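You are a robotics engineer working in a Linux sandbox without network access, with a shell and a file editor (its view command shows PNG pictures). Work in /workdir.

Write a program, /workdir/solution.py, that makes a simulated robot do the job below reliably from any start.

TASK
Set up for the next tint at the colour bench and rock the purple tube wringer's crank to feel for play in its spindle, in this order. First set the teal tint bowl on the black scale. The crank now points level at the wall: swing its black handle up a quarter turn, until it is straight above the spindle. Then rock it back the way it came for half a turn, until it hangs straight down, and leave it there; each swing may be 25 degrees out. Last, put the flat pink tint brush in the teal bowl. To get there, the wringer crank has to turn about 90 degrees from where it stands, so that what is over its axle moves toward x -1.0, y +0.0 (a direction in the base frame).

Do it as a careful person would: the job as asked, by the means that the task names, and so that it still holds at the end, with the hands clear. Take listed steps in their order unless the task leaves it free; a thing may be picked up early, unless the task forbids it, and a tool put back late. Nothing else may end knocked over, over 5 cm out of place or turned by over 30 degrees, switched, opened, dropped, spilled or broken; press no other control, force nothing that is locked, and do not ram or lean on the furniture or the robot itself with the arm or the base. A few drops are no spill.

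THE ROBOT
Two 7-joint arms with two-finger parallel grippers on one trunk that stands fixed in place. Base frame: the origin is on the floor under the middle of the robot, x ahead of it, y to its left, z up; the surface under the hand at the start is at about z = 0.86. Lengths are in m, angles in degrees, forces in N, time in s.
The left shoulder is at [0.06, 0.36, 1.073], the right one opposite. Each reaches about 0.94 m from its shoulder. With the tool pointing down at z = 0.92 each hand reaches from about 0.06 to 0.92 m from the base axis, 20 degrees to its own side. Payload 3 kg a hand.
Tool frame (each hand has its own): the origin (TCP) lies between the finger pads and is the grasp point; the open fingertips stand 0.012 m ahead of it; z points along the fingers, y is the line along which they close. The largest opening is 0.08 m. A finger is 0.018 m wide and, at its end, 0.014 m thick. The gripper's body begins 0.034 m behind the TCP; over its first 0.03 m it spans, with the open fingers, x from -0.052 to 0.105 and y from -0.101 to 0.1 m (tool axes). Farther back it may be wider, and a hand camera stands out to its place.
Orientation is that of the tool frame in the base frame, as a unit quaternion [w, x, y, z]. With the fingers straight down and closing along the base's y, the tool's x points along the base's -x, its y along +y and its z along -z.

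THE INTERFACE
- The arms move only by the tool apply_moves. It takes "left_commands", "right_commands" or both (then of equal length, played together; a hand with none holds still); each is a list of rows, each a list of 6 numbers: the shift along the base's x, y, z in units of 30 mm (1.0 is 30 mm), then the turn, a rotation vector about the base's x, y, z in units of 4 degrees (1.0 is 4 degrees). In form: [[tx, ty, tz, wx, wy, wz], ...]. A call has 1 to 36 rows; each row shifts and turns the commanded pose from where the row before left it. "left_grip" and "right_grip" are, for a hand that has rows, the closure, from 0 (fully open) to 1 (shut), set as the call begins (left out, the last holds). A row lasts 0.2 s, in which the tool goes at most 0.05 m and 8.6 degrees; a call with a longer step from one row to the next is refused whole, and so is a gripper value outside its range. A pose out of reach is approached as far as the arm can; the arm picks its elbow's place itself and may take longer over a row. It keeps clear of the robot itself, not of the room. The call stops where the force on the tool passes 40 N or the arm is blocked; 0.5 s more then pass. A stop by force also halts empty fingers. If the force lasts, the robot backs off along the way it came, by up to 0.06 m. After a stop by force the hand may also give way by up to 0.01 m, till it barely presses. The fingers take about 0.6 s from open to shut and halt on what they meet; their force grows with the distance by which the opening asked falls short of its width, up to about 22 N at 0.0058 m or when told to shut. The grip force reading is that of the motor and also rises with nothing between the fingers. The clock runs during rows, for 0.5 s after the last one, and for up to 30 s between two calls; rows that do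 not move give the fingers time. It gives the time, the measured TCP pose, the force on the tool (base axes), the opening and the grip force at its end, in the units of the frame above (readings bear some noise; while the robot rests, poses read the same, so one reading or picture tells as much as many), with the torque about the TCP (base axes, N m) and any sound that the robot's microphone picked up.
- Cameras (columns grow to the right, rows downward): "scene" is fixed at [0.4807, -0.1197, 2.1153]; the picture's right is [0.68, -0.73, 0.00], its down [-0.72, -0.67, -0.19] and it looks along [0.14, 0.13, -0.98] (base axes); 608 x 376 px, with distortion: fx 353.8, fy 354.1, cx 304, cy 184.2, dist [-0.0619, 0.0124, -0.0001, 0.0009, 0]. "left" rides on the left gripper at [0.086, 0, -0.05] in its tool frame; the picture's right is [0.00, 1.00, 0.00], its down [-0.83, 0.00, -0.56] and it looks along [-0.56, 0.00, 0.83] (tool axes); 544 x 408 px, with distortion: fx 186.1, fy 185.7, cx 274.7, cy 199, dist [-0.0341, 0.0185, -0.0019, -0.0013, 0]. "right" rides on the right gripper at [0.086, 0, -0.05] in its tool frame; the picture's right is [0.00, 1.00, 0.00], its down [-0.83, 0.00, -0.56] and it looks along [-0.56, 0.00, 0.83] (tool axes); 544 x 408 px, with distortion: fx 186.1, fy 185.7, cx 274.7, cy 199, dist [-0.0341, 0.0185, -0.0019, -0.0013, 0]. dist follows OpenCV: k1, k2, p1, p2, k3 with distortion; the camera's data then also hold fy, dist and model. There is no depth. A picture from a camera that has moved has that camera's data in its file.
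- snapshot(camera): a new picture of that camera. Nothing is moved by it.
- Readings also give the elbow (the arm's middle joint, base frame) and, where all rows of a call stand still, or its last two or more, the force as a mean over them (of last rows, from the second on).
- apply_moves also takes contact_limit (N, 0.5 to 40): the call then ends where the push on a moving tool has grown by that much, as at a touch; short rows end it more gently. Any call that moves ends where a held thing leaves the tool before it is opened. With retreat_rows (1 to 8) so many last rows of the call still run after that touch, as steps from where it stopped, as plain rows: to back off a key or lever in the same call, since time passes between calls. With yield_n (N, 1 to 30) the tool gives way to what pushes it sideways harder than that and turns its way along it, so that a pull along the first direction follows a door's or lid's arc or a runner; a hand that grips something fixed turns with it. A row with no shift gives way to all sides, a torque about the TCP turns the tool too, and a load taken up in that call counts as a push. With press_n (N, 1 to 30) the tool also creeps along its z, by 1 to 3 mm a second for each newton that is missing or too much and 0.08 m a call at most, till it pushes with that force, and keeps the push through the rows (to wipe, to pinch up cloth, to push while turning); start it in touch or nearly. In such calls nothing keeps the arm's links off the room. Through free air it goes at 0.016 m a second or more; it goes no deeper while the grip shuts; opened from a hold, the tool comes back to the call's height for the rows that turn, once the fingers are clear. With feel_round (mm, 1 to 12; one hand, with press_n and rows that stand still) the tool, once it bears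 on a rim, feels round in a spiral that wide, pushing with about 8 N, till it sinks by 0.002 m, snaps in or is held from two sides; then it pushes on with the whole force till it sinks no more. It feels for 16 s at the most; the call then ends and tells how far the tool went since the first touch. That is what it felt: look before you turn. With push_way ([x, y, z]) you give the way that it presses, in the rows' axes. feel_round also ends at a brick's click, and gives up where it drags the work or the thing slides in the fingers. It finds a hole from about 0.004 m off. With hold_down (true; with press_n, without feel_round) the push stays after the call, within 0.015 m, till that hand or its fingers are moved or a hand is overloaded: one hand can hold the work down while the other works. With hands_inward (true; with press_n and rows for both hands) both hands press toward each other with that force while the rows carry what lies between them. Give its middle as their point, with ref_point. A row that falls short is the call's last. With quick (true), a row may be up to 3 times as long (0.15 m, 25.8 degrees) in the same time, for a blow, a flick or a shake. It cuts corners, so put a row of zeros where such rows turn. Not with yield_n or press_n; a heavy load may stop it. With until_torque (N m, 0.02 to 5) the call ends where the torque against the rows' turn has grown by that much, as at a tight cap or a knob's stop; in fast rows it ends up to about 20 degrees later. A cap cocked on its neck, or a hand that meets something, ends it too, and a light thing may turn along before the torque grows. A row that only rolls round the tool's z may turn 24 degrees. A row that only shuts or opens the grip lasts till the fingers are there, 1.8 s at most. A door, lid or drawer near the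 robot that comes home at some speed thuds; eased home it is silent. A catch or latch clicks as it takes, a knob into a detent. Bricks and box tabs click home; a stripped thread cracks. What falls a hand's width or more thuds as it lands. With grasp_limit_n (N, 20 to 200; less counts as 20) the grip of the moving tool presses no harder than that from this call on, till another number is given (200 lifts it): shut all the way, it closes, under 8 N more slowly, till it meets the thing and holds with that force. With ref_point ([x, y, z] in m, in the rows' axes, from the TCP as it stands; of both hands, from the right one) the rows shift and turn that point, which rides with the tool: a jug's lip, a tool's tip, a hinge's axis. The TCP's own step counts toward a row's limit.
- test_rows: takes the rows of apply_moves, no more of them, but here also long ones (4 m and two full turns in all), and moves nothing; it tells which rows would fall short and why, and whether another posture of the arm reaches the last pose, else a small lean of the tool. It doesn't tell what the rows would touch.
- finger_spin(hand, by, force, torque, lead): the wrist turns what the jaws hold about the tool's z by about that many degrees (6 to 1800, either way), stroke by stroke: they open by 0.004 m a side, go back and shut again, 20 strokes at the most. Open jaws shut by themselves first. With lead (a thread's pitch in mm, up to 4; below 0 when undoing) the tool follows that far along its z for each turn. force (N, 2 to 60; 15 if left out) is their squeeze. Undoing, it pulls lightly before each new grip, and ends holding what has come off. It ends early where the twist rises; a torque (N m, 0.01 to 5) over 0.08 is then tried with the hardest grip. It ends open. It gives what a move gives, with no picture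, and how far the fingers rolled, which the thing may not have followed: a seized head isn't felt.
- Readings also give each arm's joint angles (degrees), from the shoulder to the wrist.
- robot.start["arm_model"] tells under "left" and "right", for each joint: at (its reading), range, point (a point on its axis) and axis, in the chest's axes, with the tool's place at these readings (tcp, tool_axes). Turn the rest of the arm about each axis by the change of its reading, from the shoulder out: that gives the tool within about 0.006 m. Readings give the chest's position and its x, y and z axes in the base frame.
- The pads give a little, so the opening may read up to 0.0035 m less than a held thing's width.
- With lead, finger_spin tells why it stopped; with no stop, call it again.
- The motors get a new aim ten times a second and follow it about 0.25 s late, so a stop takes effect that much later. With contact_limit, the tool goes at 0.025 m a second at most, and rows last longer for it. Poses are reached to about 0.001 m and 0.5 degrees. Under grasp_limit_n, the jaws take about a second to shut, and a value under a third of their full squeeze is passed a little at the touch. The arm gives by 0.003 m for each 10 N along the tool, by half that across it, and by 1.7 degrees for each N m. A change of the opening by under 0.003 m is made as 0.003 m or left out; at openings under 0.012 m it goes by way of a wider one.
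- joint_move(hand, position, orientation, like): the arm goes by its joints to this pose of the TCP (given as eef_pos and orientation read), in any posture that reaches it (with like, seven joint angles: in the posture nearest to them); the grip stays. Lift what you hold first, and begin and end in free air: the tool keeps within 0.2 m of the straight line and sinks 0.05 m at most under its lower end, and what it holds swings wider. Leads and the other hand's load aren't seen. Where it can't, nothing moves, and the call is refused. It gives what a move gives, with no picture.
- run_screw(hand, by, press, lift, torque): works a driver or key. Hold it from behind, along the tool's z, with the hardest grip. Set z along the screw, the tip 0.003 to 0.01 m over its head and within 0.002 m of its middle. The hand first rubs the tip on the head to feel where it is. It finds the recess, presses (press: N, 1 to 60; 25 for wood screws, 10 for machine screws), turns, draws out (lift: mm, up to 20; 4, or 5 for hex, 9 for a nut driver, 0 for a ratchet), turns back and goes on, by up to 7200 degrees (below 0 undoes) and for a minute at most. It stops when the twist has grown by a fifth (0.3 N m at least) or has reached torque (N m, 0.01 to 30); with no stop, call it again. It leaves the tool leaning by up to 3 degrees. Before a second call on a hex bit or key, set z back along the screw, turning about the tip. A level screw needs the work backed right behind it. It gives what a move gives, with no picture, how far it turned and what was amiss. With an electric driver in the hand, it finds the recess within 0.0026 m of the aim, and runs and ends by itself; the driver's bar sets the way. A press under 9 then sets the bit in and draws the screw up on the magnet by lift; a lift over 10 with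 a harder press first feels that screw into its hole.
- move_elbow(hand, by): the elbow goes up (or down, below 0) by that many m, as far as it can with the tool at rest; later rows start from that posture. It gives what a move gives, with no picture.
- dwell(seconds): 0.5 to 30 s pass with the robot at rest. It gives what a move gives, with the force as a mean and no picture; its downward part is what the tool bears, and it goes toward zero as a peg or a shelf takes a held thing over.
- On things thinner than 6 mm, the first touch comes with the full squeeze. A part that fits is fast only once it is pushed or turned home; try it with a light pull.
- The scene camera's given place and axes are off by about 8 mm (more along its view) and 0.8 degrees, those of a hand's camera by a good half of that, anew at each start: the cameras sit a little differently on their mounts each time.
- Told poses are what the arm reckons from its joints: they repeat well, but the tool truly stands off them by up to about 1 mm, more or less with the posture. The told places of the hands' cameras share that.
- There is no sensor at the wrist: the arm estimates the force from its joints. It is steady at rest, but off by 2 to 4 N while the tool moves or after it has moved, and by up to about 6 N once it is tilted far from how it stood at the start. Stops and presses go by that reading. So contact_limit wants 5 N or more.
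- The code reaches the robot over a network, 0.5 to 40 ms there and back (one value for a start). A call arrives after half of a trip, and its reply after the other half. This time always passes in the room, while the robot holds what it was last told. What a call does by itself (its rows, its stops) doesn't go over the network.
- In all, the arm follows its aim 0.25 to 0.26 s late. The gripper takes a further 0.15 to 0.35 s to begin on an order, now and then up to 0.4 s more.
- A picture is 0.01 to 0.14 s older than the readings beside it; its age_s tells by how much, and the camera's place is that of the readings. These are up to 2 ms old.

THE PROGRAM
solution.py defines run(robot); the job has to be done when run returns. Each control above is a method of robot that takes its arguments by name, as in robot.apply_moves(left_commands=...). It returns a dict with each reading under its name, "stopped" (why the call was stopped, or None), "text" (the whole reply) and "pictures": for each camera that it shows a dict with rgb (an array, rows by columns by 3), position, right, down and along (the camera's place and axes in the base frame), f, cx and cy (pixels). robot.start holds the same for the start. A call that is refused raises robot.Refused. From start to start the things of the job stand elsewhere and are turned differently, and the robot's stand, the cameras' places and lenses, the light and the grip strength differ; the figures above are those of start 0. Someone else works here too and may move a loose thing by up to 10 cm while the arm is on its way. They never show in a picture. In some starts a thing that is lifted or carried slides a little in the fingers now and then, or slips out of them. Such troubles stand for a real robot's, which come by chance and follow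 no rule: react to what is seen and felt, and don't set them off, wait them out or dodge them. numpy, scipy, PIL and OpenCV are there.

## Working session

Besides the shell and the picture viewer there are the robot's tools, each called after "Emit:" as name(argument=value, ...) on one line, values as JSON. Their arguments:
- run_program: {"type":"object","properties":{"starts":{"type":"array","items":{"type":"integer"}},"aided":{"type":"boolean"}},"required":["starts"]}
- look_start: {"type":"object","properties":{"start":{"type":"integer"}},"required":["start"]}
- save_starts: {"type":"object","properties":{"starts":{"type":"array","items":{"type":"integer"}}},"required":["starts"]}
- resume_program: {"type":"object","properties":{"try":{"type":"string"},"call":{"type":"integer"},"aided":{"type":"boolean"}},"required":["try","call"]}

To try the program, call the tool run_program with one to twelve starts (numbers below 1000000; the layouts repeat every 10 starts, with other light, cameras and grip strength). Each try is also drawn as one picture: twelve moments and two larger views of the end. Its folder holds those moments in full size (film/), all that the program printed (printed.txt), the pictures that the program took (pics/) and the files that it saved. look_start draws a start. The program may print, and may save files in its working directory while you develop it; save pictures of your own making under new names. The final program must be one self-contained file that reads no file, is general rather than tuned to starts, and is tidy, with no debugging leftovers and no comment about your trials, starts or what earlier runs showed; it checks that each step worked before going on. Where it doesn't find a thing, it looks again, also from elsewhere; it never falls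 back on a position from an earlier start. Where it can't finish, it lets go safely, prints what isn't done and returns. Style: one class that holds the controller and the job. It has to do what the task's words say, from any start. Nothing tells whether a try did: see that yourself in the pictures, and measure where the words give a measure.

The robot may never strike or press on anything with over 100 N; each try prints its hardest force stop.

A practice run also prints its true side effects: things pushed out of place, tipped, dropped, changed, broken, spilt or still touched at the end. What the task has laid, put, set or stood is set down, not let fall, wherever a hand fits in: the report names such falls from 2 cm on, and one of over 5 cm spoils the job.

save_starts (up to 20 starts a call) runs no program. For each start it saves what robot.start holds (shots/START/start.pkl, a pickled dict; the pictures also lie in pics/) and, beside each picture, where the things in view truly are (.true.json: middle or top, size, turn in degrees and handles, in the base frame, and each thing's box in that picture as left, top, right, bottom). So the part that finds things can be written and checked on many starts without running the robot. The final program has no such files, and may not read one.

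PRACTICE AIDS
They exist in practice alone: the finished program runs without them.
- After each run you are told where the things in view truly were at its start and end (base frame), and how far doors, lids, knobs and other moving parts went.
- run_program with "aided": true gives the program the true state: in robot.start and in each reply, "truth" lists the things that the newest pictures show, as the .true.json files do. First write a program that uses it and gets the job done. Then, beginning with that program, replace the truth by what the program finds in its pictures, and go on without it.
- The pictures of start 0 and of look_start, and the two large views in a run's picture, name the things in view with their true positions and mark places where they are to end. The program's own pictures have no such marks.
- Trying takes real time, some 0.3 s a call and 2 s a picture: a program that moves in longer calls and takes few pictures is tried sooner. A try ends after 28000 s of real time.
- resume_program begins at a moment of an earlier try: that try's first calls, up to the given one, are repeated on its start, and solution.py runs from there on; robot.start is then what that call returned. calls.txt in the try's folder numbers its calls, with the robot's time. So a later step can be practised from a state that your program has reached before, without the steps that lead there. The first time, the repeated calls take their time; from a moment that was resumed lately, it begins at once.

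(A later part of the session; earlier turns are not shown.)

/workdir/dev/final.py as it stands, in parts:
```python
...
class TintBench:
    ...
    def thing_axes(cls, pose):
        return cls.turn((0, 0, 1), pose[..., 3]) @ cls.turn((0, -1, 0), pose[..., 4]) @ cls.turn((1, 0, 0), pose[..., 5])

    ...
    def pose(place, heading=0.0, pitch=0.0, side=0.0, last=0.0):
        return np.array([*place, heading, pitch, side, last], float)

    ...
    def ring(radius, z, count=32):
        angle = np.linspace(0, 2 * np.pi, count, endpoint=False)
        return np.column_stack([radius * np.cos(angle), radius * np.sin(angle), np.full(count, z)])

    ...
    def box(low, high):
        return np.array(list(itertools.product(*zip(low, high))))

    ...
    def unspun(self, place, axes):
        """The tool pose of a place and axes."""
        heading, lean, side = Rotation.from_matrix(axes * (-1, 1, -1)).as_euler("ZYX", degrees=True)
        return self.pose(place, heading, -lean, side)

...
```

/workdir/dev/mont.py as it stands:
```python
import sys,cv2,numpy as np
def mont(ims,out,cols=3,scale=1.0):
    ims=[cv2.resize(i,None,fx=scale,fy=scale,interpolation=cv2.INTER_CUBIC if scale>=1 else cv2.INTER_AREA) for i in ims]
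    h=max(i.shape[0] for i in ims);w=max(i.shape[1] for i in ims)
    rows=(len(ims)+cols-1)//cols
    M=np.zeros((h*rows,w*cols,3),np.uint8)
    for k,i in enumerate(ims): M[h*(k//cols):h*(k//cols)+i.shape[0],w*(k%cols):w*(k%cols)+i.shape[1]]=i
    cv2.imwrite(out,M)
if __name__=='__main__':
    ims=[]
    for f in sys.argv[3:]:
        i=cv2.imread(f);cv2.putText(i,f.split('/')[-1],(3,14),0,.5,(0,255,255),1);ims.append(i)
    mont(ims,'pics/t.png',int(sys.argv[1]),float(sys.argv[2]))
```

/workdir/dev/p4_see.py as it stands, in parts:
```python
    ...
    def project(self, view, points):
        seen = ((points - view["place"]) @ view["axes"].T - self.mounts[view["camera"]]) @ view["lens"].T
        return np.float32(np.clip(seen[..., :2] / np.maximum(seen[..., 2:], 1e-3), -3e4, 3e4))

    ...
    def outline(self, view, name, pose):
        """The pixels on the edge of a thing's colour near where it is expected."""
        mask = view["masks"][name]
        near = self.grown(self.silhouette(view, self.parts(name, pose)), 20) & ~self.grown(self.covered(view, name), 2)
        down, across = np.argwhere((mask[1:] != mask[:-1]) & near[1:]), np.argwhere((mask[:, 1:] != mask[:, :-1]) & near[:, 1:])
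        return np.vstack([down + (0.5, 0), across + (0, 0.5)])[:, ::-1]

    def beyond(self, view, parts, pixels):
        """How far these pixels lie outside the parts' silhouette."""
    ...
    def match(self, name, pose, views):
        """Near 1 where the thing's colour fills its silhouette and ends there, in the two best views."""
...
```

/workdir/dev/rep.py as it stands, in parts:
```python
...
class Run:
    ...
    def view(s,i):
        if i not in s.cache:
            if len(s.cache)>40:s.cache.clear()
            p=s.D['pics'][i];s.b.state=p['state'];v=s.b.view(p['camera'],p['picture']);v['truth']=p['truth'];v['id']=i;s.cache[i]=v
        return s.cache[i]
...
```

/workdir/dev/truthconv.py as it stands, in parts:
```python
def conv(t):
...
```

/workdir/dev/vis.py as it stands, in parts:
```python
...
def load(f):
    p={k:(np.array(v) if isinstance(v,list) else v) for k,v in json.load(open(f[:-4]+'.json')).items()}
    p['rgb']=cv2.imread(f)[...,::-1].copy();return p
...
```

```bash
cd /workdir; cat dev/p5_job.py; cat dev/log.py dev/rep.py dev/truthconv.py
```

```text
    # ------------------------------------------------------------------ the job

    def overview(self):
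        return [self.look(camera) for camera in (*HANDS, "scene")]

    def find(self, name, views):
        """Locates a thing from the resting hands; looks from elsewhere where it does not show."""
        if self.locate(name, views):
            return
        for (y, heading, pitch), hand in itertools.product(LOOKOUTS, HANDS):
            self.move(hand, [self.pose((0.42, y * SIDE[hand], 1.26), heading * SIDE[hand], pitch)])
            found = self.locate(name, [self.look(hand)])
            self.move(hand, [self.rest_pose(hand)])
            if found:
                return
        raise RuntimeError(f"the {name} is not to be seen")

    def survey(self):
        views = [self.view(camera, picture) for camera, picture in self.robot.start["pictures"].items()]
        for hand in HANDS:
            self.move(hand, [self.rest_pose(hand)])
        views += self.overview()
        for hand in HANDS:
            self.calibrate([view for view in views if view["camera"] == hand])
        for name in ("wringer", "scale", "bowl", "brush"):
            self.find(name, views)
        self.map_clutter([view for view in views if view["camera"] in HANDS])

    def in_place(self, name):
        pose = self.things[name]
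        if name == "bowl":
            return np.abs(self.local(self.things["scale"], pose[:3])[:2]).max() < 0.03 and np.abs(pose[4:6]).max() < 10
        x, y, z = self.local(self.things["bowl"], self.placed(pose, (0.08, 0, 0)))
        return np.hypot(x, y) < 0.045 and 0 < z < RIM_Z - 0.01

    def approach(self, name, hand, hold):
        """Comes down over a thing, following it until it lies still: the hold to use, or None."""
        def over(height):
            return self.shifted(self.gripping(self.graspable(name, hand, hold), hold), (0, 0, height))

        planned = self.things[name]
        for _ in range(6):
            if not self.move(hand, [over(ABOVE)]):
                return None
            high = self.look(hand)
            if not self.locate(name, [high]):
                return None
            if self.apart(planned, self.things[name]) > 0.025:
                print(f"The {name} lies elsewhere now")
                planned, plan = self.things[name], self.plan_pick(name, [hand])
                if not plan:
                    return None
                hold = plan[2]
                continue
            if not self.move(hand, [over(HOVER)], 0.5):
                return None
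            low = self.look(hand)
            again, _ = self.fit([name], self.things[name], (0.02, 0.02, 0, 1, 0, 0, 0), [low])
            if self.apart(again, self.things[name]) < 0.01 and self.match(name, again, [low]) > GOOD_MATCH:
                self.things[name] = self.fit_resting(name, again, [high, low])
                return hold
        return None

    def take(self, name, hand, hold):
        """Grips a thing and lifts it: the hold, or None where it is not in the hand."""
        self.set_width(hand, OPENING[name])
        hold = self.approach(name, hand, hold)
        if not hold:
            return None
        grasp = self.gripping(self.graspable(name, hand, hold), hold)
        self.move(hand, [self.shifted(grasp, (0, 0, 0.03)), grasp], 0.2, contact_limit=8)
        if np.linalg.norm(self.at[hand][:3] - grasp[:3]) > 0.004:
            return None
        self.set_width(hand, 0)
        if self.holding(hand, name):
            self.way_back = (hand, name, [self.at[hand]])
            self.move(hand, [self.shifted(self.at[hand], (0, 0, LIFT))], 0.25)
        return hold if self.holding(hand, name) else None

    def measured_hold(self, name, hand, hold, view):
        """The hold as the hand's camera sees it, where the thing has slid in the fingers."""
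        expected = self.gripped(hand, hold)
        pose, _ = self.fit([name], expected, (0.005, 0.005, 0.004, 2, 8, 0, 0), [view])
        if self.apart(pose, expected) < 0.005 or self.match(name, pose, [view]) < GOOD_MATCH:
            return hold
        print(f"The {name} has slid in the fingers")
        along, _, up = self.local(pose, self.at[hand][:3])
        return along, up, self.at[hand][4] - pose[4], hold[3]

    def bring(self, name, hand, hold):
        """Carries a held thing to its place and sets it down; stops where that goes wrong."""
        target = "scale" if name == "bowl" else "bowl"
        other = HANDS[1 - HANDS.index(hand)]
        trail = self.way_back[2]
        for _ in range(4):
            keys = self.plan_carry(name, hand, hold)
            if keys is None:
                return
            trail += [self.at[hand], *keys[:4]]
            if not self.move(hand, keys[:4], 0.6):
                return
            planned, view = self.things[target], self.look(hand)
            hold = self.measured_hold(name, hand, hold, view)
            self.locate(target, [self.look(other), self.look("scene")] + [view] * (name == "brush"))
            if self.apart(planned, self.things[target]) < 0.02:
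                break
            print(f"The {target} stands elsewhere now")
        if name == "brush" and not self.in_place("bowl"):
            return
        heading = self.at[hand][3]
        ending, _ = min(self.endings(name), key=lambda option: abs(self.wrapped(option[0][0, 3] - heading)))
        ending[:, 3] = self.wrapped(ending[:, 3], heading)
        if not self.move(hand, self.gripping(ending[:-1], hold), 0.35):
            return
        hold = self.measured_hold(name, hand, hold, self.look(hand))
        self.move(hand, self.gripping(ending[-2:], hold), 0.12, contact_limit=6)
        self.things[name], self.way_back = self.pose(ending[-1, :3], *ending[-1, 3:]), None

    def let_go(self, hand, name):
        """Opens the hand and withdraws it; what it still carries goes back to where it was taken."""
        if self.way_back and self.holding(hand, name):
            first, *rest = self.way_back[2]
            if rest:
                self.move(hand, rest[::-1], 0.5)
            self.move(hand, [first], 0.15, contact_limit=6)
        self.way_back = None
        self.set_width(hand, OPENING[name])
        self.withdraw(hand, name)

    def put(self, name):
        """Puts the bowl on the scale or the brush in the bowl, until the pictures show it there."""
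        for attempt in range(ATTEMPTS + 1):
            views = self.overview()
            for thing in ("scale", "bowl", "brush")[:2 + (name == "brush")]:
                self.find(thing, views)
            if self.in_place(name):
                return
            if name == "brush" and not self.in_place("bowl"):
                self.put("bowl")
            plan = attempt < ATTEMPTS and self.plan_pick(name, HANDS)
            if not plan:
                break
            hand, _, hold = plan
            hold = self.take(name, hand, hold)
            if hold:
                self.bring(name, hand, hold)
            self.let_go(hand, name)
        raise RuntimeError(f"the {name} could not be brought to its place")

    def watch_crank(self, hand, hold, backs):
        """Looks at the crank from these distances back from its handle; tells whether it was seen."""
        views = []
        for back in backs:
            if not self.move(hand, [self.crank_pose(self.things["wringer"][6], hold, back)], 0.6):
                return False
            views.append(self.look(hand))
            seen = self.locate_crank(views)
        return seen

    def take_handle(self, hand, hold):
        self.set_width(hand, OPENING["handle"])
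        if not self.watch_crank(hand, hold, (FAR, NEAR)):
            return False
        angle = self.things["wringer"][6]
        self.move(hand, [self.crank_pose(angle, hold, back) for back in (0.04, 0)], 0.2, contact_limit=8)
        if np.linalg.norm(self.at[hand][:3] - self.crank_pose(angle, hold)[:3]) > 0.004:
            return False
        self.set_width(hand, 0)
        return self.holding(hand, "handle")

    def swing(self, hand, hold, goal):
        """Leads the held handle round to an angle; tells whether it came there."""
        wringer = self.things["wringer"]
        arc = np.linspace(wringer[6], goal, int(abs(goal - wringer[6]) / 4) + 2)
        self.move(hand, [self.crank_pose(angle, hold) for angle in arc[1:]], 0.3, loaded=True)
        x, _, z = self.local(wringer, self.tool(hand)[0])
        wringer[6] = np.degrees(np.arctan2(z, x))
        return self.holding(hand, "handle") and abs(wringer[6] - goal) < 12

    def rock_crank(self):
        """Swings the handle up, then back until it hangs down, and checks that in the pictures."""
        goals = [CRANK_UP, CRANK_DOWN]
        for _ in range(ATTEMPTS):
            plan = self.plan_crank(goals)
            if not plan:
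                break
            hand, _, hold = plan
            seen = False
            if self.take_handle(hand, hold):
                while goals and self.swing(hand, hold, goals[0]):
                    goals.pop(0)
                self.set_width(hand, OPENING["handle"])
                seen = self.watch_crank(hand, hold, (NEAR, FAR))
            else:
                self.set_width(hand, OPENING["handle"])
                self.move(hand, [self.crank_pose(self.things["wringer"][6], hold, FAR)], 0.5)
            self.withdraw(hand, "handle")
            if seen and not goals and abs(self.things["wringer"][6] + 90) < 15:
                return
            goals = goals or [CRANK_DOWN]
        raise RuntimeError("the crank could not be swung")

    def do_job(self):
        steps = [("set the teal bowl on the scale", lambda: self.put("bowl")),
                 ("rock the wringer's crank", self.rock_crank),
                 ("put the pink brush in the bowl", lambda: self.put("brush"))]
        try:
            self.survey()
            while steps:
                steps[0][1]()
                print("Done:", steps.pop(0)[0])
        except (RuntimeError, self.robot.Refused) as trouble:
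            print(f"Stopped, as {trouble}. Not done: " + "; ".join(words for words, _ in steps))
            if self.way_back:
                self.let_go(*self.way_back[:2])


def run(robot):
    TintBench(robot).do_job()

import pickle,copy,time
np.set_printoptions(precision=1,suppress=True,linewidth=200)
class Dev(TintBench):
    def __init__(s,robot):
        super().__init__(robot);s.log=[];s.pics=[];s.f=open('log.txt','w')
    def P(s,*a): print(f"{s.state['t']:6.1f}",*a,file=s.f,flush=True)
    def view(s,camera,picture):
        v=super().view(camera,picture);v['id']=len(s.pics);v['truth']=getattr(s,'tr',None) or s.robot.start.get('truth') or []
        s.pics.append(dict(camera=camera,picture=picture,truth=v['truth'],state={k:x for k,x in s.state.items() if k not in('pictures','truth','arm_model')}));return v
    def look(s,camera):
        r=s.robot.snapshot(camera=camera);s.tr=r.get('truth');return s.view(camera,r['pictures'][camera])
    def err(s,name,pose,views):
        C=[(conv(t)[1],t) for v in views for t in v['truth'] if conv(t) and conv(t)[0]==name]
        if not C or pose is None:return str(pose is not None and np.r_[pose[:3]*1e3,pose[3:]])
        T,t=min(C[::-1],key=lambda c:round(np.linalg.norm(c[0][:2]-pose[:2]),1));e=pose-T;e[:3]*=1e3;e[3]=s.wrapped(e[3])
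        return f"err {e} tilt {t.get('tilt')} now {t.get('now')}"
    def rec(s,kind,name,views,**k):
        s.log.append(dict(kind=kind,name=name,views=[v['id'] for v in views],things=copy.deepcopy(s.things),mounts=copy.deepcopy(s.mounts),at=copy.deepcopy(s.at),**k))
    def calibrate(s,views):
        s.rec('calibrate',None,views);super().calibrate(views);s.P('mount',s.mounts[views[0]['camera']]*1e3)
    def locate(s,name,views):
        s.rec('locate',name,views);ok=super().locate(name,views);p=s.things.get(name)
        s.P('locate',name,[v['camera'][0]+str(v['id']) for v in views],ok,p is not None and round(s.match(name,p,views),2),s.err(name,p,views));return ok
    def locate_crank(s,views):
        s.rec('crank','wringer',views);ok=super().locate_crank(views);p=s.things['wringer']
        s.P('crank',[v['id'] for v in views],ok,[round(float(s.match(n,p,views)),2) for n in('wringer','handle')],round(p[6]),s.err('wringer',p,views));return ok
    def measured_hold(s,name,hand,hold,view):
        s.rec('hold',name,[view],hand=hand,hold=hold);h=super().measured_hold(name,hand,hold,view)
        s.P('hold',name,view['id'],np.array(h)*(1e3,1e3,1,1),'SLID' if h!=hold else '',s.err(name,s.gripped(hand,h),[view]));return h
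    def approach(s,name,hand,hold):
        h=super().approach(name,hand,hold);n=len(s.pics)
        V=[dict(id=i,truth=s.pics[i]['truth']) for i in(n-2,n-1)];s.rec('approach',name,V,hand=hand,hold=h)
        s.P('approach',name,n-1,bool(h),s.err(name,s.things[name],V));return h
    def best(s,options):
        p=super().best(options)
        c=p and [round(o[0],2) for o in options if o[2] is p[1] or o[1]==p[0] and np.array_equal(o[2],p[1])][0]
        s.P('plan',c,'min',round(min(o[0] for o in options),2),p and (p[0],np.array(p[2],float).round(3).tolist(),'hd',int(p[1][0][3]),int(p[1][-1][3])));return p
    def move(s,hand,keys,pace=1.0,loaded=False,**o):
        ok=super().move(hand,keys,pace,loaded,**o);st=s.state
        s.P('   move',hand[0],np.r_[s.at[hand][:3]*1e3,s.at[hand][3:]].round().astype(int).tolist(),'e',(np.array(st[hand+'_eef_pos'])-np.array(keys[-1][:3]))*1e3,'F',st[hand+'_force'],'w',st[hand+'_gripper_width'],'q',np.round(st[hand+'_joint angles']).astype(int).tolist(),'' if ok else f"STOP {st['stopped']}");return ok
    def set_width(s,hand,w):
        super().set_width(hand,w);s.P('   width',w,s.width(hand),s.state[hand+'_gripper_force'],s.state[hand+'_force'])
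def run(robot):
    b=Dev(robot)
    try:b.do_job()
    finally:pickle.dump(dict(log=b.log,pics=b.pics,start={k:v for k,v in robot.start.items() if k!='pictures'},clutter=b.clutter),open('log.pkl','wb'))
import sys,time,pickle,copy,numpy as np
sys.path.insert(0,'/workdir/dev')
from mont import mont
exec(open('/workdir/dev/final.py').read());exec(open('/workdir/dev/truthconv.py').read())
np.set_printoptions(precision=1,suppress=True,linewidth=200)
class R: Refused=KeyError
class Run:
    def __init__(s,d):
        s.d=d;s.D=pickle.load(open(f'/workdir/runs/{d}/log.pkl','rb'));r=R();r.start=s.D['start'];s.b=TintBench(r);s.b.clutter=s.D['clutter'];s.cache={}
        s.b.mounts=copy.deepcopy(s.D['log'][-1]['mounts']);s.b.things=copy.deepcopy(s.D['log'][-1]['things'])
    def view(s,i):
        if i not in s.cache:
            if len(s.cache)>40:s.cache.clear()
            p=s.D['pics'][i];s.b.state=p['state'];v=s.b.view(p['camera'],p['picture']);v['truth']=p['truth'];v['id']=i;s.cache[i]=v
        return s.cache[i]
    def recal(s):
        for e in s.D['log']:
            if e['kind']=='calibrate':
                c=s.D['pics'][e['views'][0]]['camera'];s.b.mounts[c]=np.zeros(3);s.cache={};s.b.calibrate([s.view(i) for i in e['views']])
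        s.cache={}
    def true(s,i,name,near=None):
        C=[(conv(t)[1],t) for t in s.D['pics'][i]['truth'] if conv(t) and conv(t)[0]==name]
        if not C:return None,None
        if near is None:
            e=[e for e in s.D['log'] if name in e['things'] and max(e['views'])>=i] or s.D['log'][-1:];near=e[0]['things'][name]
        return min(C,key=lambda c:np.linalg.norm(c[0][:2]-near[:2]))
    def draw(s,i,items,S=2,c=None,half=(160,120),pts=True):
        p=s.D['pics'][i]['picture'];v=s.view(i);b=s.b
        im=cv2.undistort(p['rgb'],v['lens'],np.array(p['dist']))[...,::-1]
        if c is None:c=b.project(v,np.vstack(b.parts(*items[0][:2]))).mean(0)
        x0,y0=np.clip(np.int32(c)-half,0,np.array(im.shape[1::-1])-2*np.array(half))
        im=cv2.resize((255*(im[y0:y0+2*half[1],x0:x0+2*half[0]]/255.)**.7).astype(np.uint8),None,fx=S,fy=S,interpolation=cv2.INTER_CUBIC)
        for name,pose,*col in items:
            if pts:
                for q in b.outline(v,name,pose):im[tuple(np.clip(np.int32((q-[x0,y0]+.5)*S)[::-1],0,np.array(im.shape[:2])-1))]=(0,0,255)
            for part in b.parts(name,pose):cv2.polylines(im,[np.int32(((cv2.convexHull(b.project(v,part))-[x0,y0]+.5)*S-.5)*4)],True,col[0] if col else (0,255,0),1,cv2.LINE_AA,2)
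        cv2.putText(im,f'{s.d} {i}',(3,14),0,.5,(0,255,255));return im
def conv(t):
    n=t['name']
    if n=='tint bowl':
        c=np.array(t['centre']);a=np.radians(t['yaw'])
        return 'bowl',np.r_[c[0]-.0172*np.cos(a),c[1]-.0172*np.sin(a),t['foot_top_z'][0],(t['yaw']+360)%360-180,0,0,0]
    if n=='tint brush': return 'brush',np.r_[t['centre'][:2],t['centre'][2]-.0035,t['yaw'],0,0,0]
    if n=='kitchen scale pan': return 'scale',np.r_[t['top'][:2],t['top'][2]-.018,t['yaw']+90,0,0,0]
    if n=='wringer crank': return 'wringer',np.r_[t['pivot'],0,0,0,t['now']-90]
```

```bash
cd /workdir; grep -v '   move\|   width' runs/008_start7/log.txt | cut -c1-200 | head -90; cat runs/008_start7/printed.txt | head -30; ls runs/008_start7 runs/008_start7/film
```

```text
   5.9 mount [-0.2  3.  -4.1]
   5.9 mount [-2.1  2.2  2.4]
   5.9 locate wringer ['s0', 'r1', 'l2', 'l3', 'r4', 's5'] True 0.93 err [ 3.9 -4.9  0.  -2.2  0.   0.   0. ] tilt None now 90.0
   5.9 locate scale ['s0', 'r1', 'l2', 'l3', 'r4', 's5'] True 0.92 err [ 6.7 -5.7  0.   1.4  0.   0.   0. ] tilt None now None
   5.9 locate bowl ['s0', 'r1', 'l2', 'l3', 'r4', 's5'] True 1.0 err [ 0.9 -3.4  0.  -0.4  0.   0.   0. ] tilt 0 now None
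   5.9 locate brush ['s0', 'r1', 'l2', 'l3', 'r4', 's5'] True 1.0 err [-2.  -3.6  0.5  0.1  0.   0.   0. ] tilt 0 now None
   5.9 locate scale ['l6', 'r7', 's8'] True 0.9 err [ 6.7 -5.7  0.   1.4  0.   0.   0. ] tilt None now None
   5.9 locate bowl ['l6', 'r7', 's8'] True 1.0 err [ 0.9 -3.4  0.  -0.4  0.   0.   0. ] tilt 0 now None
   5.9 plan 0.46 min 0.46 ('left', [-0.085, 0.052, 10.0, 0.0], 'hd', -187, -13)
  16.9 locate bowl ['l9'] True 1.0 err [0.1 2.1 0.  0.5 0.  0.  0. ] tilt 0 now None
  18.8 approach bowl 10 True err [ 0.7  2.1  0.  -0.   0.   0.   0. ] tilt 0 now None
  25.2 plan 0.25 min 0.25 ('left', [-0.085, 0.052, 10.0, 0.0], 'hd', -187, -13)
  34.7 hold bowl 11 [-85.  52.  10.   0.]  err [-2.5 -0.2 -1.  -0.6  0.   0.   0. ] tilt 0 now None
  34.7 locate scale ['r12', 's13'] True 0.82 err [ -0.6 -15.5   0.    0.5   0.    0.    0. ] tilt None now None
  39.1 hold bowl 14 [-85.  52.  10.   0.]  err [-0.2 -1.7  0.  -1.5  0.   0.   0. ] tilt 0 now None
  49.5 locate scale ['l15', 'r16', 's17'] True 0.87 err [  8.  -10.5   0.    1.    0.    0.    0. ] tilt None now None
  49.5 locate bowl ['l15', 'r16', 's17'] True 0.98 err [-3.4  0.4  0.   7.9  0.   0.   0. ] tilt 0 now None
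  49.5 plan 2.61 min 2.61 ('right', [75.0, 0.15, 45.0, -90.0], 'hd', -2, -2)
  58.8 crank [18] True [0.86, 0.97] -1 err [ 5.4  5.3 -2.4 -0.7  0.   0.  -0.5] tilt None now 90.0
  60.9 crank [18, 19] True [0.86, 0.97] 1 err [ 3.1  2.8 -2.8 -0.2  0.   0.   1. ] tilt None now 90.0
  85.8 crank [20] True [0.77, 1.0] -86 err [ 4.4  2.4 -1.3 -0.2  0.   0.  -3.6] tilt None now 7.5
  87.9 crank [20, 21] True [0.8, 0.99] -85 err [ 4.2  2.5 -1.5 -0.8  0.   0.  -2.9] tilt None now 7.5
  97.1 locate scale ['l22', 'r23', 's24'] True 0.87 err [  8.  -10.5   0.    1.    0.    0.    0. ] tilt None now None
  97.1 locate bowl ['l22', 'r23', 's24'] True 0.98 err [-3.4  0.4  0.   7.9  0.   0.   0. ] tilt 0 now None
  97.1 locate brush ['l22', 'r23', 's24'] True 1.0 err [-2.  -3.6  0.5  0.1  0.   0.   0. ] tilt 0 now None
  97.1 plan 3.49 min 3.49 ('left', [-0.035, 0.016, 24.0, 0.0], 'hd', -167, -18)
 106.4 locate brush ['l25'] True 0.99 err [-3.8  2.2  0.5  0.2  0.   0.   0. ] tilt 0 now None
 109.7 locate brush ['l27'] True 0.99 err [-10.1  -5.9 -12.3  -3.5   5.5   0.    0. ] tilt 0 now None
 109.7 plan 4.31 min 4.31 ('left', [-0.07, 0.015, 10.0, 0.0], 'hd', -170, -18)
 112.9 locate brush ['l28'] True 1.0 err [-3.8  2.4  0.5  0.1  0.   0.   0. ] tilt 0 now None
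 112.9 plan 1.73 min 1.73 ('left', [-0.055, 0.015, 18.0, 0.0], 'hd', -166, 1)
 115.7 locate brush ['l29'] True 1.0 err [-3.8  2.4  0.5  0.1  0.   0.   0. ] tilt 0 now None
 117.5 approach brush 30 True err [-4.5  1.8  0.5  0.2  0.   0.   0. ] tilt 0 now None
 123.7 plan 0.99 min 0.99 ('left', [-0.055, 0.015, 18.0, 0.0], 'hd', -166, 1)
 132.8 hold brush 31 [-58.9  21.4  15.7   0. ] SLID err [ 8.3 -1.2 -4.2 -1.   2.3  0.   0. ] tilt 1 now None
 132.8 locate bowl ['r32', 's33', 'l31'] True 0.91 err [-4.6 -8.7  0.   3.6  0.   0.   0. ] tilt 0 now None
 155.2 locate scale ['l34', 'r35', 's36'] True 0.87 err [  8.  -10.5   0.    1.    0.    0.    0. ] tilt None now None
 155.2 locate bowl ['l34', 'r35', 's36'] True 0.98 err [-3.7 -0.3  0.   8.2  0.   0.   0. ] tilt 0 now None
 155.2 locate brush ['l34', 'r35', 's36'] True 1.0 err [-4.5 -2.2  0.5 -0.8  0.   0.   0. ] tilt 0 now None
 155.2 plan 1.46 min 1.46 ('left', [-0.055, 0.015, 18.0, 0.0], 'hd', -166, 1)
 165.2 locate brush ['l37'] True 1.0 err [-3.8  1.9  0.5 -0.1  0.   0.   0. ] tilt 0 now None
 167.0 approach brush 38 True err [-5.   1.4  0.5 -0.2  0.   0.   0. ] tilt 0 now None
 173.0 plan 0.57 min 0.57 ('left', [-0.055, 0.015, 18.0, 0.0], 'hd', -166, 1)
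 182.4 hold brush 39 [-59.5  21.6  15.6   0. ] SLID err [ 8.7 -0.9 -3.1 -1.   2.4  0.   0. ] tilt 0 now None
 182.4 locate bowl ['r40', 's41', 'l39'] True 0.91 err [-5.  -9.7  0.   3.   0.   0.   0. ] tilt 0 now None
 204.3 locate scale ['l42', 'r43', 's44'] True 0.87 err [  8.  -10.5   0.    1.    0.    0.    0. ] tilt None now None
 204.3 locate bowl ['l42', 'r43', 's44'] True 0.97 err [-4.  -1.8  0.   7.2  0.   0.   0. ] tilt 0 now None
 204.3 locate brush ['l42', 'r43', 's44'] True 1.0 err [-4.  -1.6  0.5 -0.2  0.   0.   0. ] tilt 0 now None
 204.3 plan 1.53 min 1.53 ('left', [-0.035, 0.015, 18.0, 0.0], 'hd', -166, 1)
 214.3 locate brush ['l45'] True 1.0 err [-3.7  2.8  0.5 -0.8  0.   0.   0. ] tilt 0 now None
 216.1 approach brush 46 True err [-4.1  2.   0.5 -0.5  0.   0.   0. ] tilt 0 now None
 222.1 plan 1.13 min 1.13 ('left', [-0.035, 0.015, 18.0, 0.0], 'hd', -166, 1)
 231.3 hold brush 47 [-36.9  22.1  15.9   0. ] SLID err [ 5.7  0.6 -3.8  0.   2.1  0.   0. ] tilt 1 now None
 231.3 locate bowl ['r48', 's49', 'l47'] True 0.86 err [-5.2 -9.3  0.   3.   0.   0.   0. ] tilt 0 now None
 254.2 locate scale ['l50', 'r51', 's52'] True 0.87 err [  8.  -10.5   0.    1.    0.    0.    0. ] tilt None now None
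 254.2 locate bowl ['l50', 'r51', 's52'] True 0.98 err [-3.9 -1.   0.   7.9  0.   0.   0. ] tilt 0 now None
 254.2 locate brush ['l50', 'r51', 's52'] True 1.0 err [-3.1 -1.   0.5 -0.5  0.   0.   0. ] tilt 0 now None
 254.2 plan 1.55 min 1.55 ('left', [-0.035, 0.015, 18.0, 0.0], 'hd', -166, 1)
 263.6 locate brush ['l53'] True 0.99 err [-2.8  2.8  0.5  0.3  0.   0.   0. ] tilt 0 now None
 265.4 approach brush 54 True err [-3.2  2.3  0.5  0.5  0.   0.   0. ] tilt 0 now None
 271.4 plan 1.14 min 1.14 ('left', [-0.035, 0.015, 18.0, 0.0], 'hd', -165, 1)
 280.6 hold brush 55 [-37.2  21.8  15.2   0. ] SLID err [ 6.4  0.4 -4.1  0.   2.8  0.   0. ] tilt 0 now None
 280.6 locate bowl ['r56', 's57', 'l55'] True 0.89 err [-4.8 -9.1  0.   3.7  0.   0.   0. ] tilt 0 now None
 302.7 locate scale ['l58', 'r59', 's60'] True 0.87 err [  8.  -10.5   0.    1.    0.    0.    0. ] tilt None now None
 302.7 locate bowl ['l58', 'r59', 's60'] True 0.98 err [-4.5 -0.6  0.   7.9  0.   0.   0. ] tilt 0 now None
 302.7 locate brush ['l58', 'r59', 's60'] True 0.99 err [-3.2 -0.7  0.5  0.5  0.   0.   0. ] tilt 0 now None
 302.7 plan 1.53 min 1.53 ('left', [-0.035, 0.015, 18.0, 0.0], 'hd', -165, 1)
 311.9 locate brush ['l61'] True 1.0 err [-3.4  2.5  0.5  0.4  0.   0.   0. ] tilt 0 now None
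 313.8 approach brush 62 True err [-4.1  1.9  0.5  0.6  0.   0.   0. ] tilt 0 now None
 320.0 plan 1.12 min 1.12 ('left', [-0.035, 0.015, 18.0, 0.0], 'hd', -165, 1)
 329.1 hold brush 63 [-35.8  21.8  15.    0. ] SLID err [ 6.4 -0.3 -5.  -1.   3.   0.   0. ] tilt 1 now None
 329.1 locate bowl ['r64', 's65', 'l63'] True 0.89 err [ -6.9 -10.    0.    2.4   0.    0.    0. ] tilt 0 now None
 351.8 locate scale ['l66', 'r67', 's68'] True 0.87 err [  8.  -10.5   0.    1.    0.    0.    0. ] tilt None now None
 351.8 locate bowl ['l66', 'r67', 's68'] True 0.97 err [-4.9 -0.5  0.   8.5  0.   0.   0. ] tilt 0 now None
 351.8 locate brush ['l66', 'r67', 's68'] True 1.0 err [-3.1 -1.1  0.5 -0.4  0.   0.   0. ] tilt 0 now None
 351.8 plan 1.51 min 1.51 ('left', [-0.035, 0.015, 18.0, 0.0], 'hd', -165, 1)
 361.7 locate brush ['l69'] True 1.0 err [-3.3  2.1  0.5 -0.3  0.   0.   0. ] tilt 0 now None
 363.6 approach brush 70 True err [-3.6  1.6  0.5 -0.1  0.   0.   0. ] tilt 0 now None
 369.5 plan 1.11 min 1.11 ('left', [-0.035, 0.015, 18.0, 0.0], 'hd', -165, 1)
 378.7 hold brush 71 [-36.3  21.1  15.6   0. ] SLID err [ 6.3 -0.2 -4.7 -1.   2.4  0.   0. ] tilt 0 now None
 378.7 locate bowl ['r72', 's73', 'l71'] True 0.89 err [-4.9 -9.3  0.   2.9  0.   0.   0. ] tilt 0 now None
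 400.9 locate scale ['l74', 'r75', 's76'] True 0.87 err [  8.  -10.5   0.    1.    0.    0.    0. ] tilt None now None
 400.9 locate bowl ['l74', 'r75', 's76'] True 0.97 err [-4.8 -0.6  0.   8.   0.   0.   0. ] tilt 0 now None
 400.9 locate brush ['l74', 'r75', 's76'] True 1.0 err [-3.6 -1.4  0.5 -0.1  0.   0.   0. ] tilt 0 now None
 400.9 plan 1.52 min 1.52 ('left', [-0.035, 0.015, 18.0, 0.0], 'hd', -165, 1)
 410.2 locate brush ['l77'] True 0.99 err [-3.2  2.   0.5  0.2  0.   0.   0. ] tilt 0 now None
 412.1 approach brush 78 True err [-4.1  1.4  0.5  0.4  0.   0.   0. ] tilt 0 now None
 418.0 plan 1.13 min 1.13 ('left', [-0.035, 0.015, 18.0, 0.0], 'hd', -164, 1)
 427.2 hold brush 79 [-37.1  21.4  14.7   0. ] SLID err [ 6.4 -0.2 -4.4 -1.   3.3  0.   0. ] tilt 0 now None
 427.2 locate bowl ['r80', 's81', 'l79'] True 0.91 err [-4.7 -8.9  0.   3.3  0.   0.   0. ] tilt 0 now None
Done: set the teal bowl on the scale
Done: rock the wringer's crank
The brush lies elsewhere now
The brush lies elsewhere now
The brush has slid in the fingers
The brush has slid in the fingers
The brush has slid in the fingers
The brush has slid in the fingers
The brush has slid in the fingers
The brush has slid in the fingers
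The brush has slid in the fingers
Stopped, as the brush could not be brought to its place. Not done: put the pink brush in the bowl
runs/008_start7:
calls.txt
film
film.png
log.pkl
log.txt
pics
printed.txt
solution.py

runs/008_start7/film:
00_0s.png
01_30s.png
02_50s.png
03_88s.png
04_128s.png
05_155s.png
06_205s.png
07_244s.png
08_320s.png
09_400s.png
10_423s.png
11_450s.png
```

```bash
cd /workdir; cat > dev/cal1.py <<'EOF'
# collect sights with truth
exec(open('/workdir/dev/rep.py').read())
import glob,os
S=[]
for d in sorted(glob.glob('/workdir/runs/00[78]_*')):
    d=os.path.basename(d);r=Run(d);b=r.b;n=0
    for i,p in enumerate(r.D['pics'][:45]):
        v=r.view(i)
        lite={k:v[k] for k in('camera','lens','place','axes','error')}
        for t in p['truth']:
            c=conv(t)
            if not c:continue
            name,T=c
            if name in('bowl','brush') and (t.get('tilt',0)>0 or min(abs(T[2]-.86),abs(T[2]-.878))>.002):continue
            if name in('bowl','brush'):T[2]=.86 if T[2]<.87 else .878
            for nm in([name,'handle'] if name=='wringer' else [name]):
                if b.match(nm,T,[v])<.55:continue
                if nm=='handle' and np.linalg.norm(v['place']-T[:3])>.3:continue
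                px=b.outline(v,nm,T)
                if len(px)>20:S.append(dict(run=d,id=i,view=lite,name=nm,pose=T,px=px));n+=1
    for e in r.D['log']:
        if e['kind']=='calibrate':
            V=[r.view(i) for i in e['views']]
            v=dict(V[0],hidden=V[0]['blind'],masks={'pads':np.all([x['masks']['pads'] for x in V],0)})
            T=b.unspun(*v['tool'])
            S.append(dict(run=d,id=V[0]['id'],view={k:v[k] for k in('camera','lens','place','axes','error')},name='pads',pose=T,px=b.outline(v,'pads',T)))
    print(d,n,{k:m*1e3 for k,m in b.mounts.items()})
pickle.dump(S,open('/workdir/dev/sights.pkl','wb'))
import collections;print(collections.Counter(s['name'] for s in S))
for t in r.D['pics'][0]['truth']:
    if conv(t) or 'scale' in t['name']:print(t)
EOF
time python3 dev/cal1.py
```

```text
007_start0 127 {'left': array([ 3.4, -1.6,  6.9]), 'right': array([1.7, 2.4, 2.5]), 'scene': array([0., 0., 0.])}
007_start1 110 {'left': array([-0.9,  3.7, -9. ]), 'right': array([-3.6, -0.2, -0.6]), 'scene': array([0., 0., 0.])}
008_start2 111 {'left': array([-1.6,  4.7, -2.6]), 'right': array([ 3. , -2.1,  5.1]), 'scene': array([0., 0., 0.])}
008_start3 108 {'left': array([ -2.4,  -0.2, -10.1]), 'right': array([ 0.4, -1.2,  2.1]), 'scene': array([0., 0., 0.])}
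008_start4 124 {'left': array([ 1.7, -0.2,  4.1]), 'right': array([-4.6,  2.1,  6.7]), 'scene': array([0., 0., 0.])}
008_start5 145 {'left': array([ -3.9,  -5.4, -13.2]), 'right': array([-4.4,  0.4, -4.8]), 'scene': array([0., 0., 0.])}
008_start6 106 {'left': array([ 1.7, -0.6, -8.1]), 'right': array([ 1.6,  2.2, -7.1]), 'scene': array([0., 0., 0.])}
008_start7 129 {'left': array([-0.2,  3. , -4.1]), 'right': array([-2.1,  2.2,  2.4]), 'scene': array([0., 0., 0.])}
008_start8 99 {'left': array([-2.6,  2.3,  4. ]), 'right': array([4.6, 2. , 7. ]), 'scene': array([0., 0., 0.])}
008_start9 106 {'left': array([4.5, 0.3, 1.9]), 'right': array([1.3, 1.8, 4.6]), 'scene': array([0., 0., 0.])}
Counter({'bowl': 309, 'scale': 283, 'wringer': 271, 'brush': 266, 'handle': 36, 'pads': 20})
{'name': 'tint bowl', 'centre': [0.386, -0.224, 0.888], 'size': [0.168, 0.132, 0.056], 'yaw': -26.0, 'tilt': 0, 'foot_top_z': [0.86, 0.916], 'handles': [[0.447, -0.253, 0.912]]}
{'name': 'kitchen scale pan', 'top': [0.678, 0.125, 0.878], 'size': [0.146, 0.14], 'yaw': -90.0}
{'name': 'wringer crank', 'centre': [0.738, 0.1, 1.108], 'handles': [[0.747, 0.088, 1.108]], 'moves': 'turns', 'axis': [0.0, -1.0, 0.0], 'pivot': [0.699, 0.128, 1.108], 'now': 90.0, 'shut_open': [0.0, 360.0]}
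{'name': 'tint brush', 'centre': [0.439, 0.029, 0.863], 'size': [0.21, 0.044, 0.007], 'yaw': -43.0, 'tilt': 0, 'foot_top_z': [0.86, 0.867]}
real	0m30.518s
user	0m30.906s
sys	0m1.211s
```

```bash
cd /workdir; cat > dev/cal2.py <<'EOF'
exec(open('/workdir/dev/rep.py').read())
np.set_printoptions(precision=1,suppress=True,linewidth=200)
S=pickle.load(open('/workdir/dev/sights.pkl','rb'))
b=Run('007_start0').b;b.mounts={k:np.zeros(3) for k in b.mounts}
G={'bowl':dict(foot=.038,mid=.054,rim=.0657,rimz=.056,tend=.1,thalf=.0143,tz=.052),
 'brush':dict(h0=.073,w0=.022,h1=.052,w1=.022,h2=.032,w2=.0075,wa=.0075,wb=.0058,tail=-.105,wt=.0036),
 'scale':dict(front=-.13,back=.085,half=.0825,cy=0.,r=.015,z0=.003,z1=.018),
 'wringer':dict(x0=-.041,y0=.003,z0=-.09,x1=.003,y1=.061,z1=.01),
 'handle':dict(r=.0085,a=-.0625,b=-.0155,R=.048),
 'pads':dict(x0=-.0082,y0=-.0004,z0=-.0042,x1=.0092,y1=.0083,z1=.0113)}
def parts(name,g,pose):
    if name=='bowl':P=[np.vstack([b.ring(g['foot'],0),b.ring(g['mid'],.026),b.ring(g['rim'],g['rimz'])]),b.box((-g['tend'],-g['thalf'],g['tz']-.002),(-.06,g['thalf'],g['tz']+.002))]
    elif name=='brush':P=[[(x,s*y,z) for x,y in part for s in(-1,1) for z in(.001,.006)] for part in(((g['h0'],g['w0']),(g['h1'],g['w1']),(g['h2'],g['w2'])),((.05,g['wa']),(-.04,g['wb']),(g['tail'],g['wt'])))]
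    elif name=='scale':
        r=g['r'];c=b.box((g['front']+r,r-g['half']+g['cy'],g['z0']),(g['back']-r,g['half']-r+g['cy'],g['z1']));P=[(c[:,None]+b.ring(r,0,12)).reshape(-1,3)]
    elif name=='wringer':P=[b.box((g['x0'],g['y0'],g['z0']),(g['x1'],g['y1'],g['z1']))]
    elif name=='handle':
        a=np.radians(pose[6]);disc=b.ring(g['r'],0,16)[:,(0,2,1)];P=[np.vstack([disc+(g['R']*np.cos(a),al,g['R']*np.sin(a)) for al in(g['a'],g['b'])])]
    else:P=[(b.box((g['x0'],g['y0'],g['z0']),(g['x1'],g['y1'],g['z1']))+(0,.04,0))*(-1,s,-1) for s in(-1,1)]
    ax=b.thing_axes(pose);return [np.array(p)@ax.T+pose[:3] for p in P]
cams=sorted({(s['run'],s['view']['camera']) for s in S});M={c:np.zeros(6) for c in cams}
def vw(s,m):
    v=dict(s['view']);v['place']=v['place']+v['axes'].T@m[:3];v['axes']=Rotation.from_rotvec(m[3:]).as_matrix()@v['axes'];return v
idx={};n=0
for name,g in G.items():
    for k in g:idx[name,k]=n;n+=1
G0=copy.deepcopy(G);ng=n
for c in cams:idx[c]=n;n+=6
for it,reach in enumerate((8,6,4,3,2,2,1.5,1.5,1.2,1.2,1.2,1.2)):
    A=np.zeros((n,n));rhs=np.zeros(n);ex={}
    for s in S:
        name=s['name'];g=G[name];c=(s['run'],s['view']['camera']);m=M[c];px=s['px']
        P=parts(name,g,s['pose']);v=vw(s,m);r0=b.beyond(v,P,px);J=[];I=[]
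        if it>=3:
          for k in g:J.append((b.beyond(v,parts(name,{**g,k:g[k]+3e-4},s['pose']),px)-r0)/3e-4);I.append(idx[name,k])
        for k in range(6):
            d=np.zeros(6);d[k]=3e-4 if k<3 else 1e-3;J.append((b.beyond(vw(s,m+d),P,px)-r0)/d[k]);I.append(idx[c]+k)
        J=np.array(J);w=1/(1+(r0/reach)**2)**2;ex.setdefault(name,[]).append(w.mean());w=w*20/max(len(px),80)
        A[np.ix_(I,I)]+=(J*w)@J.T;rhs[I]+=(J*w)@r0
    for name,g in G.items():
        for k in g:i=idx[name,k];A[i,i]+=1/.002**2;rhs[i]+=(g[k]-G0[name][k])/.002**2
    for c in cams:
        sd=np.r_[[.006]*3,[.01]*3];i=idx[c]+np.arange(6);A[i,i]+=1/sd**2;rhs[i]+=M[c]/sd**2
    d=-np.linalg.solve(A,rhs)
    for name,g in G.items():
        for k in g:g[k]+=d[idx[name,k]]
    for c in cams:M[c]+=d[idx[c]:idx[c]+6]
    print(it,{k:round(float(np.mean(e)),2) for k,e in ex.items()},flush=True)
for name,g in G.items():print(name,{k:(round(G0[name][k]*1e3,1),round(float(x)*1e3,1)) for k,x in g.items()})
for c in cams:print(c,M[c][:3]*1e3,np.degrees(M[c][3:]).round(2).tolist())
pickle.dump((G,M),open('/workdir/dev/cal.pkl','wb'))
EOF
time python3 dev/cal2.py
```

```text
0 {'bowl': 0.77, 'scale': 0.49, 'wringer': 0.66, 'brush': 0.87, 'pads': 0.51, 'handle': 0.67}
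1 {'bowl': 0.81, 'scale': 0.45, 'wringer': 0.64, 'brush': 0.91, 'pads': 0.62, 'handle': 0.72}
2 {'bowl': 0.78, 'scale': 0.38, 'wringer': 0.57, 'brush': 0.91, 'pads': 0.57, 'handle': 0.66}
3 {'bowl': 0.74, 'scale': 0.32, 'wringer': 0.51, 'brush': 0.9, 'pads': 0.51, 'handle': 0.61}
4 {'bowl': 0.7, 'scale': 0.3, 'wringer': 0.5, 'brush': 0.88, 'pads': 0.51, 'handle': 0.64}
5 {'bowl': 0.7, 'scale': 0.31, 'wringer': 0.51, 'brush': 0.89, 'pads': 0.53, 'handle': 0.65}
6 {'bowl': 0.63, 'scale': 0.28, 'wringer': 0.45, 'brush': 0.85, 'pads': 0.46, 'handle': 0.58}
7 {'bowl': 0.63, 'scale': 0.29, 'wringer': 0.46, 'brush': 0.85, 'pads': 0.46, 'handle': 0.59}
8 {'bowl': 0.57, 'scale': 0.27, 'wringer': 0.41, 'brush': 0.8, 'pads': 0.4, 'handle': 0.54}
9 {'bowl': 0.57, 'scale': 0.27, 'wringer': 0.41, 'brush': 0.8, 'pads': 0.39, 'handle': 0.54}
10 {'bowl': 0.57, 'scale': 0.28, 'wringer': 0.41, 'brush': 0.8, 'pads': 0.39, 'handle': 0.55}
11 {'bowl': 0.57, 'scale': 0.28, 'wringer': 0.42, 'brush': 0.8, 'pads': 0.39, 'handle': 0.55}
bowl {'foot': (38.0, 40.9), 'mid': (54.0, 56.3), 'rim': (65.7, 66.0), 'rimz': (56.0, 54.9), 'tend': (100.0, 101.5), 'thalf': (14.3, 15.3), 'tz': (52.0, 50.3)}
brush {'h0': (73.0, 73.5), 'w0': (22.0, 21.0), 'h1': (52.0, 58.7), 'w1': (22.0, 21.2), 'h2': (32.0, 33.0), 'w2': (7.5, 6.8), 'wa': (7.5, 8.6), 'wb': (5.8, 5.4), 'tail': (-105.0, -105.2), 'wt': (3.6, 2.9)}
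scale {'front': (-130.0, -126.7), 'back': (85.0, 89.2), 'half': (82.5, 84.2), 'cy': (0.0, -0.7), 'r': (15.0, 19.5), 'z0': (3.0, 12.2), 'z1': (18.0, 15.3)}
wringer {'x0': (-41.0, -40.7), 'y0': (3.0, 3.4), 'z0': (-90.0, -86.0), 'x1': (3.0, -0.3), 'y1': (61.0, 59.3), 'z1': (10.0, 7.7)}
handle {'r': (8.5, 8.2), 'a': (-62.5, -59.0), 'b': (-15.5, -12.3), 'R': (48.0, 48.3)}
pads {'x0': (-8.2, -8.9), 'y0': (-0.4, 0.5), 'z0': (-4.2, -4.3), 'x1': (9.2, 8.1), 'y1': (8.3, 9.8), 'z1': (11.3, 11.2)}
('007_start0', 'left') [ 3.6 -2.3  4.8] [0.06, -0.06, -0.24]
('007_start0', 'right') [ 0.3  0.4 -0.2] [0.05, 0.26, 0.14]
('007_start0', 'scene') [-0.2 -4.6 -6.7] [0.53, 0.73, 0.79]
('007_start1', 'left') [ -1.9   3.9 -10.7] [0.62, -0.27, -0.16]
('007_start1', 'right') [-2.4 -0.4 -2.3] [-0.13, 0.59, -0.16]
('007_start1', 'scene') [  8.   -2.8 -10.7] [0.34, -0.06, 0.21]
('008_start2', 'left') [-1.9  4.8 -4.6] [-0.11, -0.23, -0.45]
('008_start2', 'right') [ 4.6 -5.1  3.2] [0.08, -0.42, 0.13]
('008_start2', 'scene') [  9.   -8.3 -14.3] [0.05, -0.11, 0.29]
('008_start3', 'left') [ -2.8  -2.  -11.5] [0.62, 0.05, -0.4]
('008_start3', 'right') [-1.1 -1.9  0.8] [0.26, -0.51, 0.1]
('008_start3', 'scene') [ 8.5 -5.1 -1.6] [0.51, -0.33, -0.28]
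('008_start4', 'left') [ 3.2 -1.5  2.6] [0.2, 0.49, 0.62]
('008_start4', 'right') [-4.1  1.4  4.7] [0.16, 0.35, 0.05]
('008_start4', 'scene') [12.6 -5.4 -2.8] [-0.57, 0.58, -0.44]
('008_start5', 'left') [ -2.8  -6.2 -14. ] [0.43, -0.11, 0.05]
('008_start5', 'right') [-4.4 -0.4 -7.1] [0.07, -0.1, -0.2]
('008_start5', 'scene') [10.3  2.1 -3. ] [-0.62, 1.32, -0.21]
('008_start6', 'left') [ 3.1 -2.  -9.6] [0.3, 0.54, -0.39]
('008_start6', 'right') [ 2.2  1.9 -8.6] [0.28, 0.27, -0.31]
('008_start6', 'scene') [ 6.5 -1.7  6.6] [-0.74, 0.29, -0.41]
('008_start7', 'left') [ 1.8  1.9 -5.2] [0.16, -0.15, -0.37]
('008_start7', 'right') [-1.5  1.1  0.9] [0.04, -0.15, 0.26]
('008_start7', 'scene') [ 7.  -1.8 -5.8] [0.51, -0.16, 0.11]
('008_start8', 'left') [-3.3  1.3  1.8] [0.83, -0.49, -0.17]
('008_start8', 'right') [3.5 2.2 5.2] [0.07, -0.57, 0.21]
('008_start8', 'scene') [ -0.1 -12.2  14.7] [1.32, 0.47, -0.09]
('008_start9', 'left') [ 3.5 -0.5 -0.9] [-0.45, -0.41, 0.26]
('008_start9', 'right') [0.2 0.4 2.7] [0.59, -0.61, -0.2]
('008_start9', 'scene') [ 5.1  3.5 -6.2] [0.14, 0.65, 0.32]
real	0m21.379s
user	0m21.473s
sys	0m0.077s
```

```bash
cd /workdir; cat > dev/cal3.py <<'EOF'
src=open('/workdir/dev/cal2.py').read()
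exec(src[:src.index('idx={}')])
G,M=pickle.load(open('/workdir/dev/cal.pkl','rb'))
name=sys.argv[1];rng=np.random.default_rng(int(sys.argv[2]))
L=[s for s in S if s['name']==name and np.linalg.norm(s['view']['place']-s['pose'][:3])<float(sys.argv[3])]
L=[L[i] for i in sorted(rng.choice(len(L),min(9,len(L)),replace=False))];ims=[];runs={}
for s in L:
    if s['run'] not in runs:runs={s['run']:Run(s['run'])}
    p=runs[s['run']].D['pics'][s['id']]['picture'];v=vw(s,M[s['run'],s['view']['camera']])
    im=cv2.undistort(p['rgb'],v['lens'],np.array(p['dist']))[...,::-1]
    P=[b.project(v,q) for q in parts(name,G[name],s['pose'])];a=np.vstack(P);c=(a.min(0)+a.max(0))/2;h=min((a.max(0)-a.min(0)).max()/2+14,200);K=240/h
    T=np.array([[K,0,240-K*c[0]],[0,K,200-K*c[1]]]);im=cv2.warpAffine((255*(im/255.)**.6).astype(np.uint8),T,(480,400),flags=cv2.INTER_CUBIC)
    for q in s['px']@T[:,:2].T+T[:,2]:cv2.circle(im,tuple(np.int32(q)),1,(0,0,255),-1)
    for q in P:cv2.polylines(im,[np.int32(cv2.convexHull(np.float32(q@T[:,:2].T+T[:,2]))*4)],True,(0,255,0),1,cv2.LINE_AA,2)
    cv2.putText(im,f"{s['run']} {s['id']} {s['view']['camera']}",(3,14),0,.5,(0,255,255));ims.append(im)
while len(ims)<9:ims.append(ims[0]*0)
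cv2.imwrite(f'/workdir/pics/cal_{name}.png',np.vstack([np.hstack(ims[i:i+3]) for i in(0,3,6)]))
EOF
python3 dev/cal3.py scale 1 0.7; python3 dev/cal3.py wringer 1 0.4
```

```text
(no output)
```

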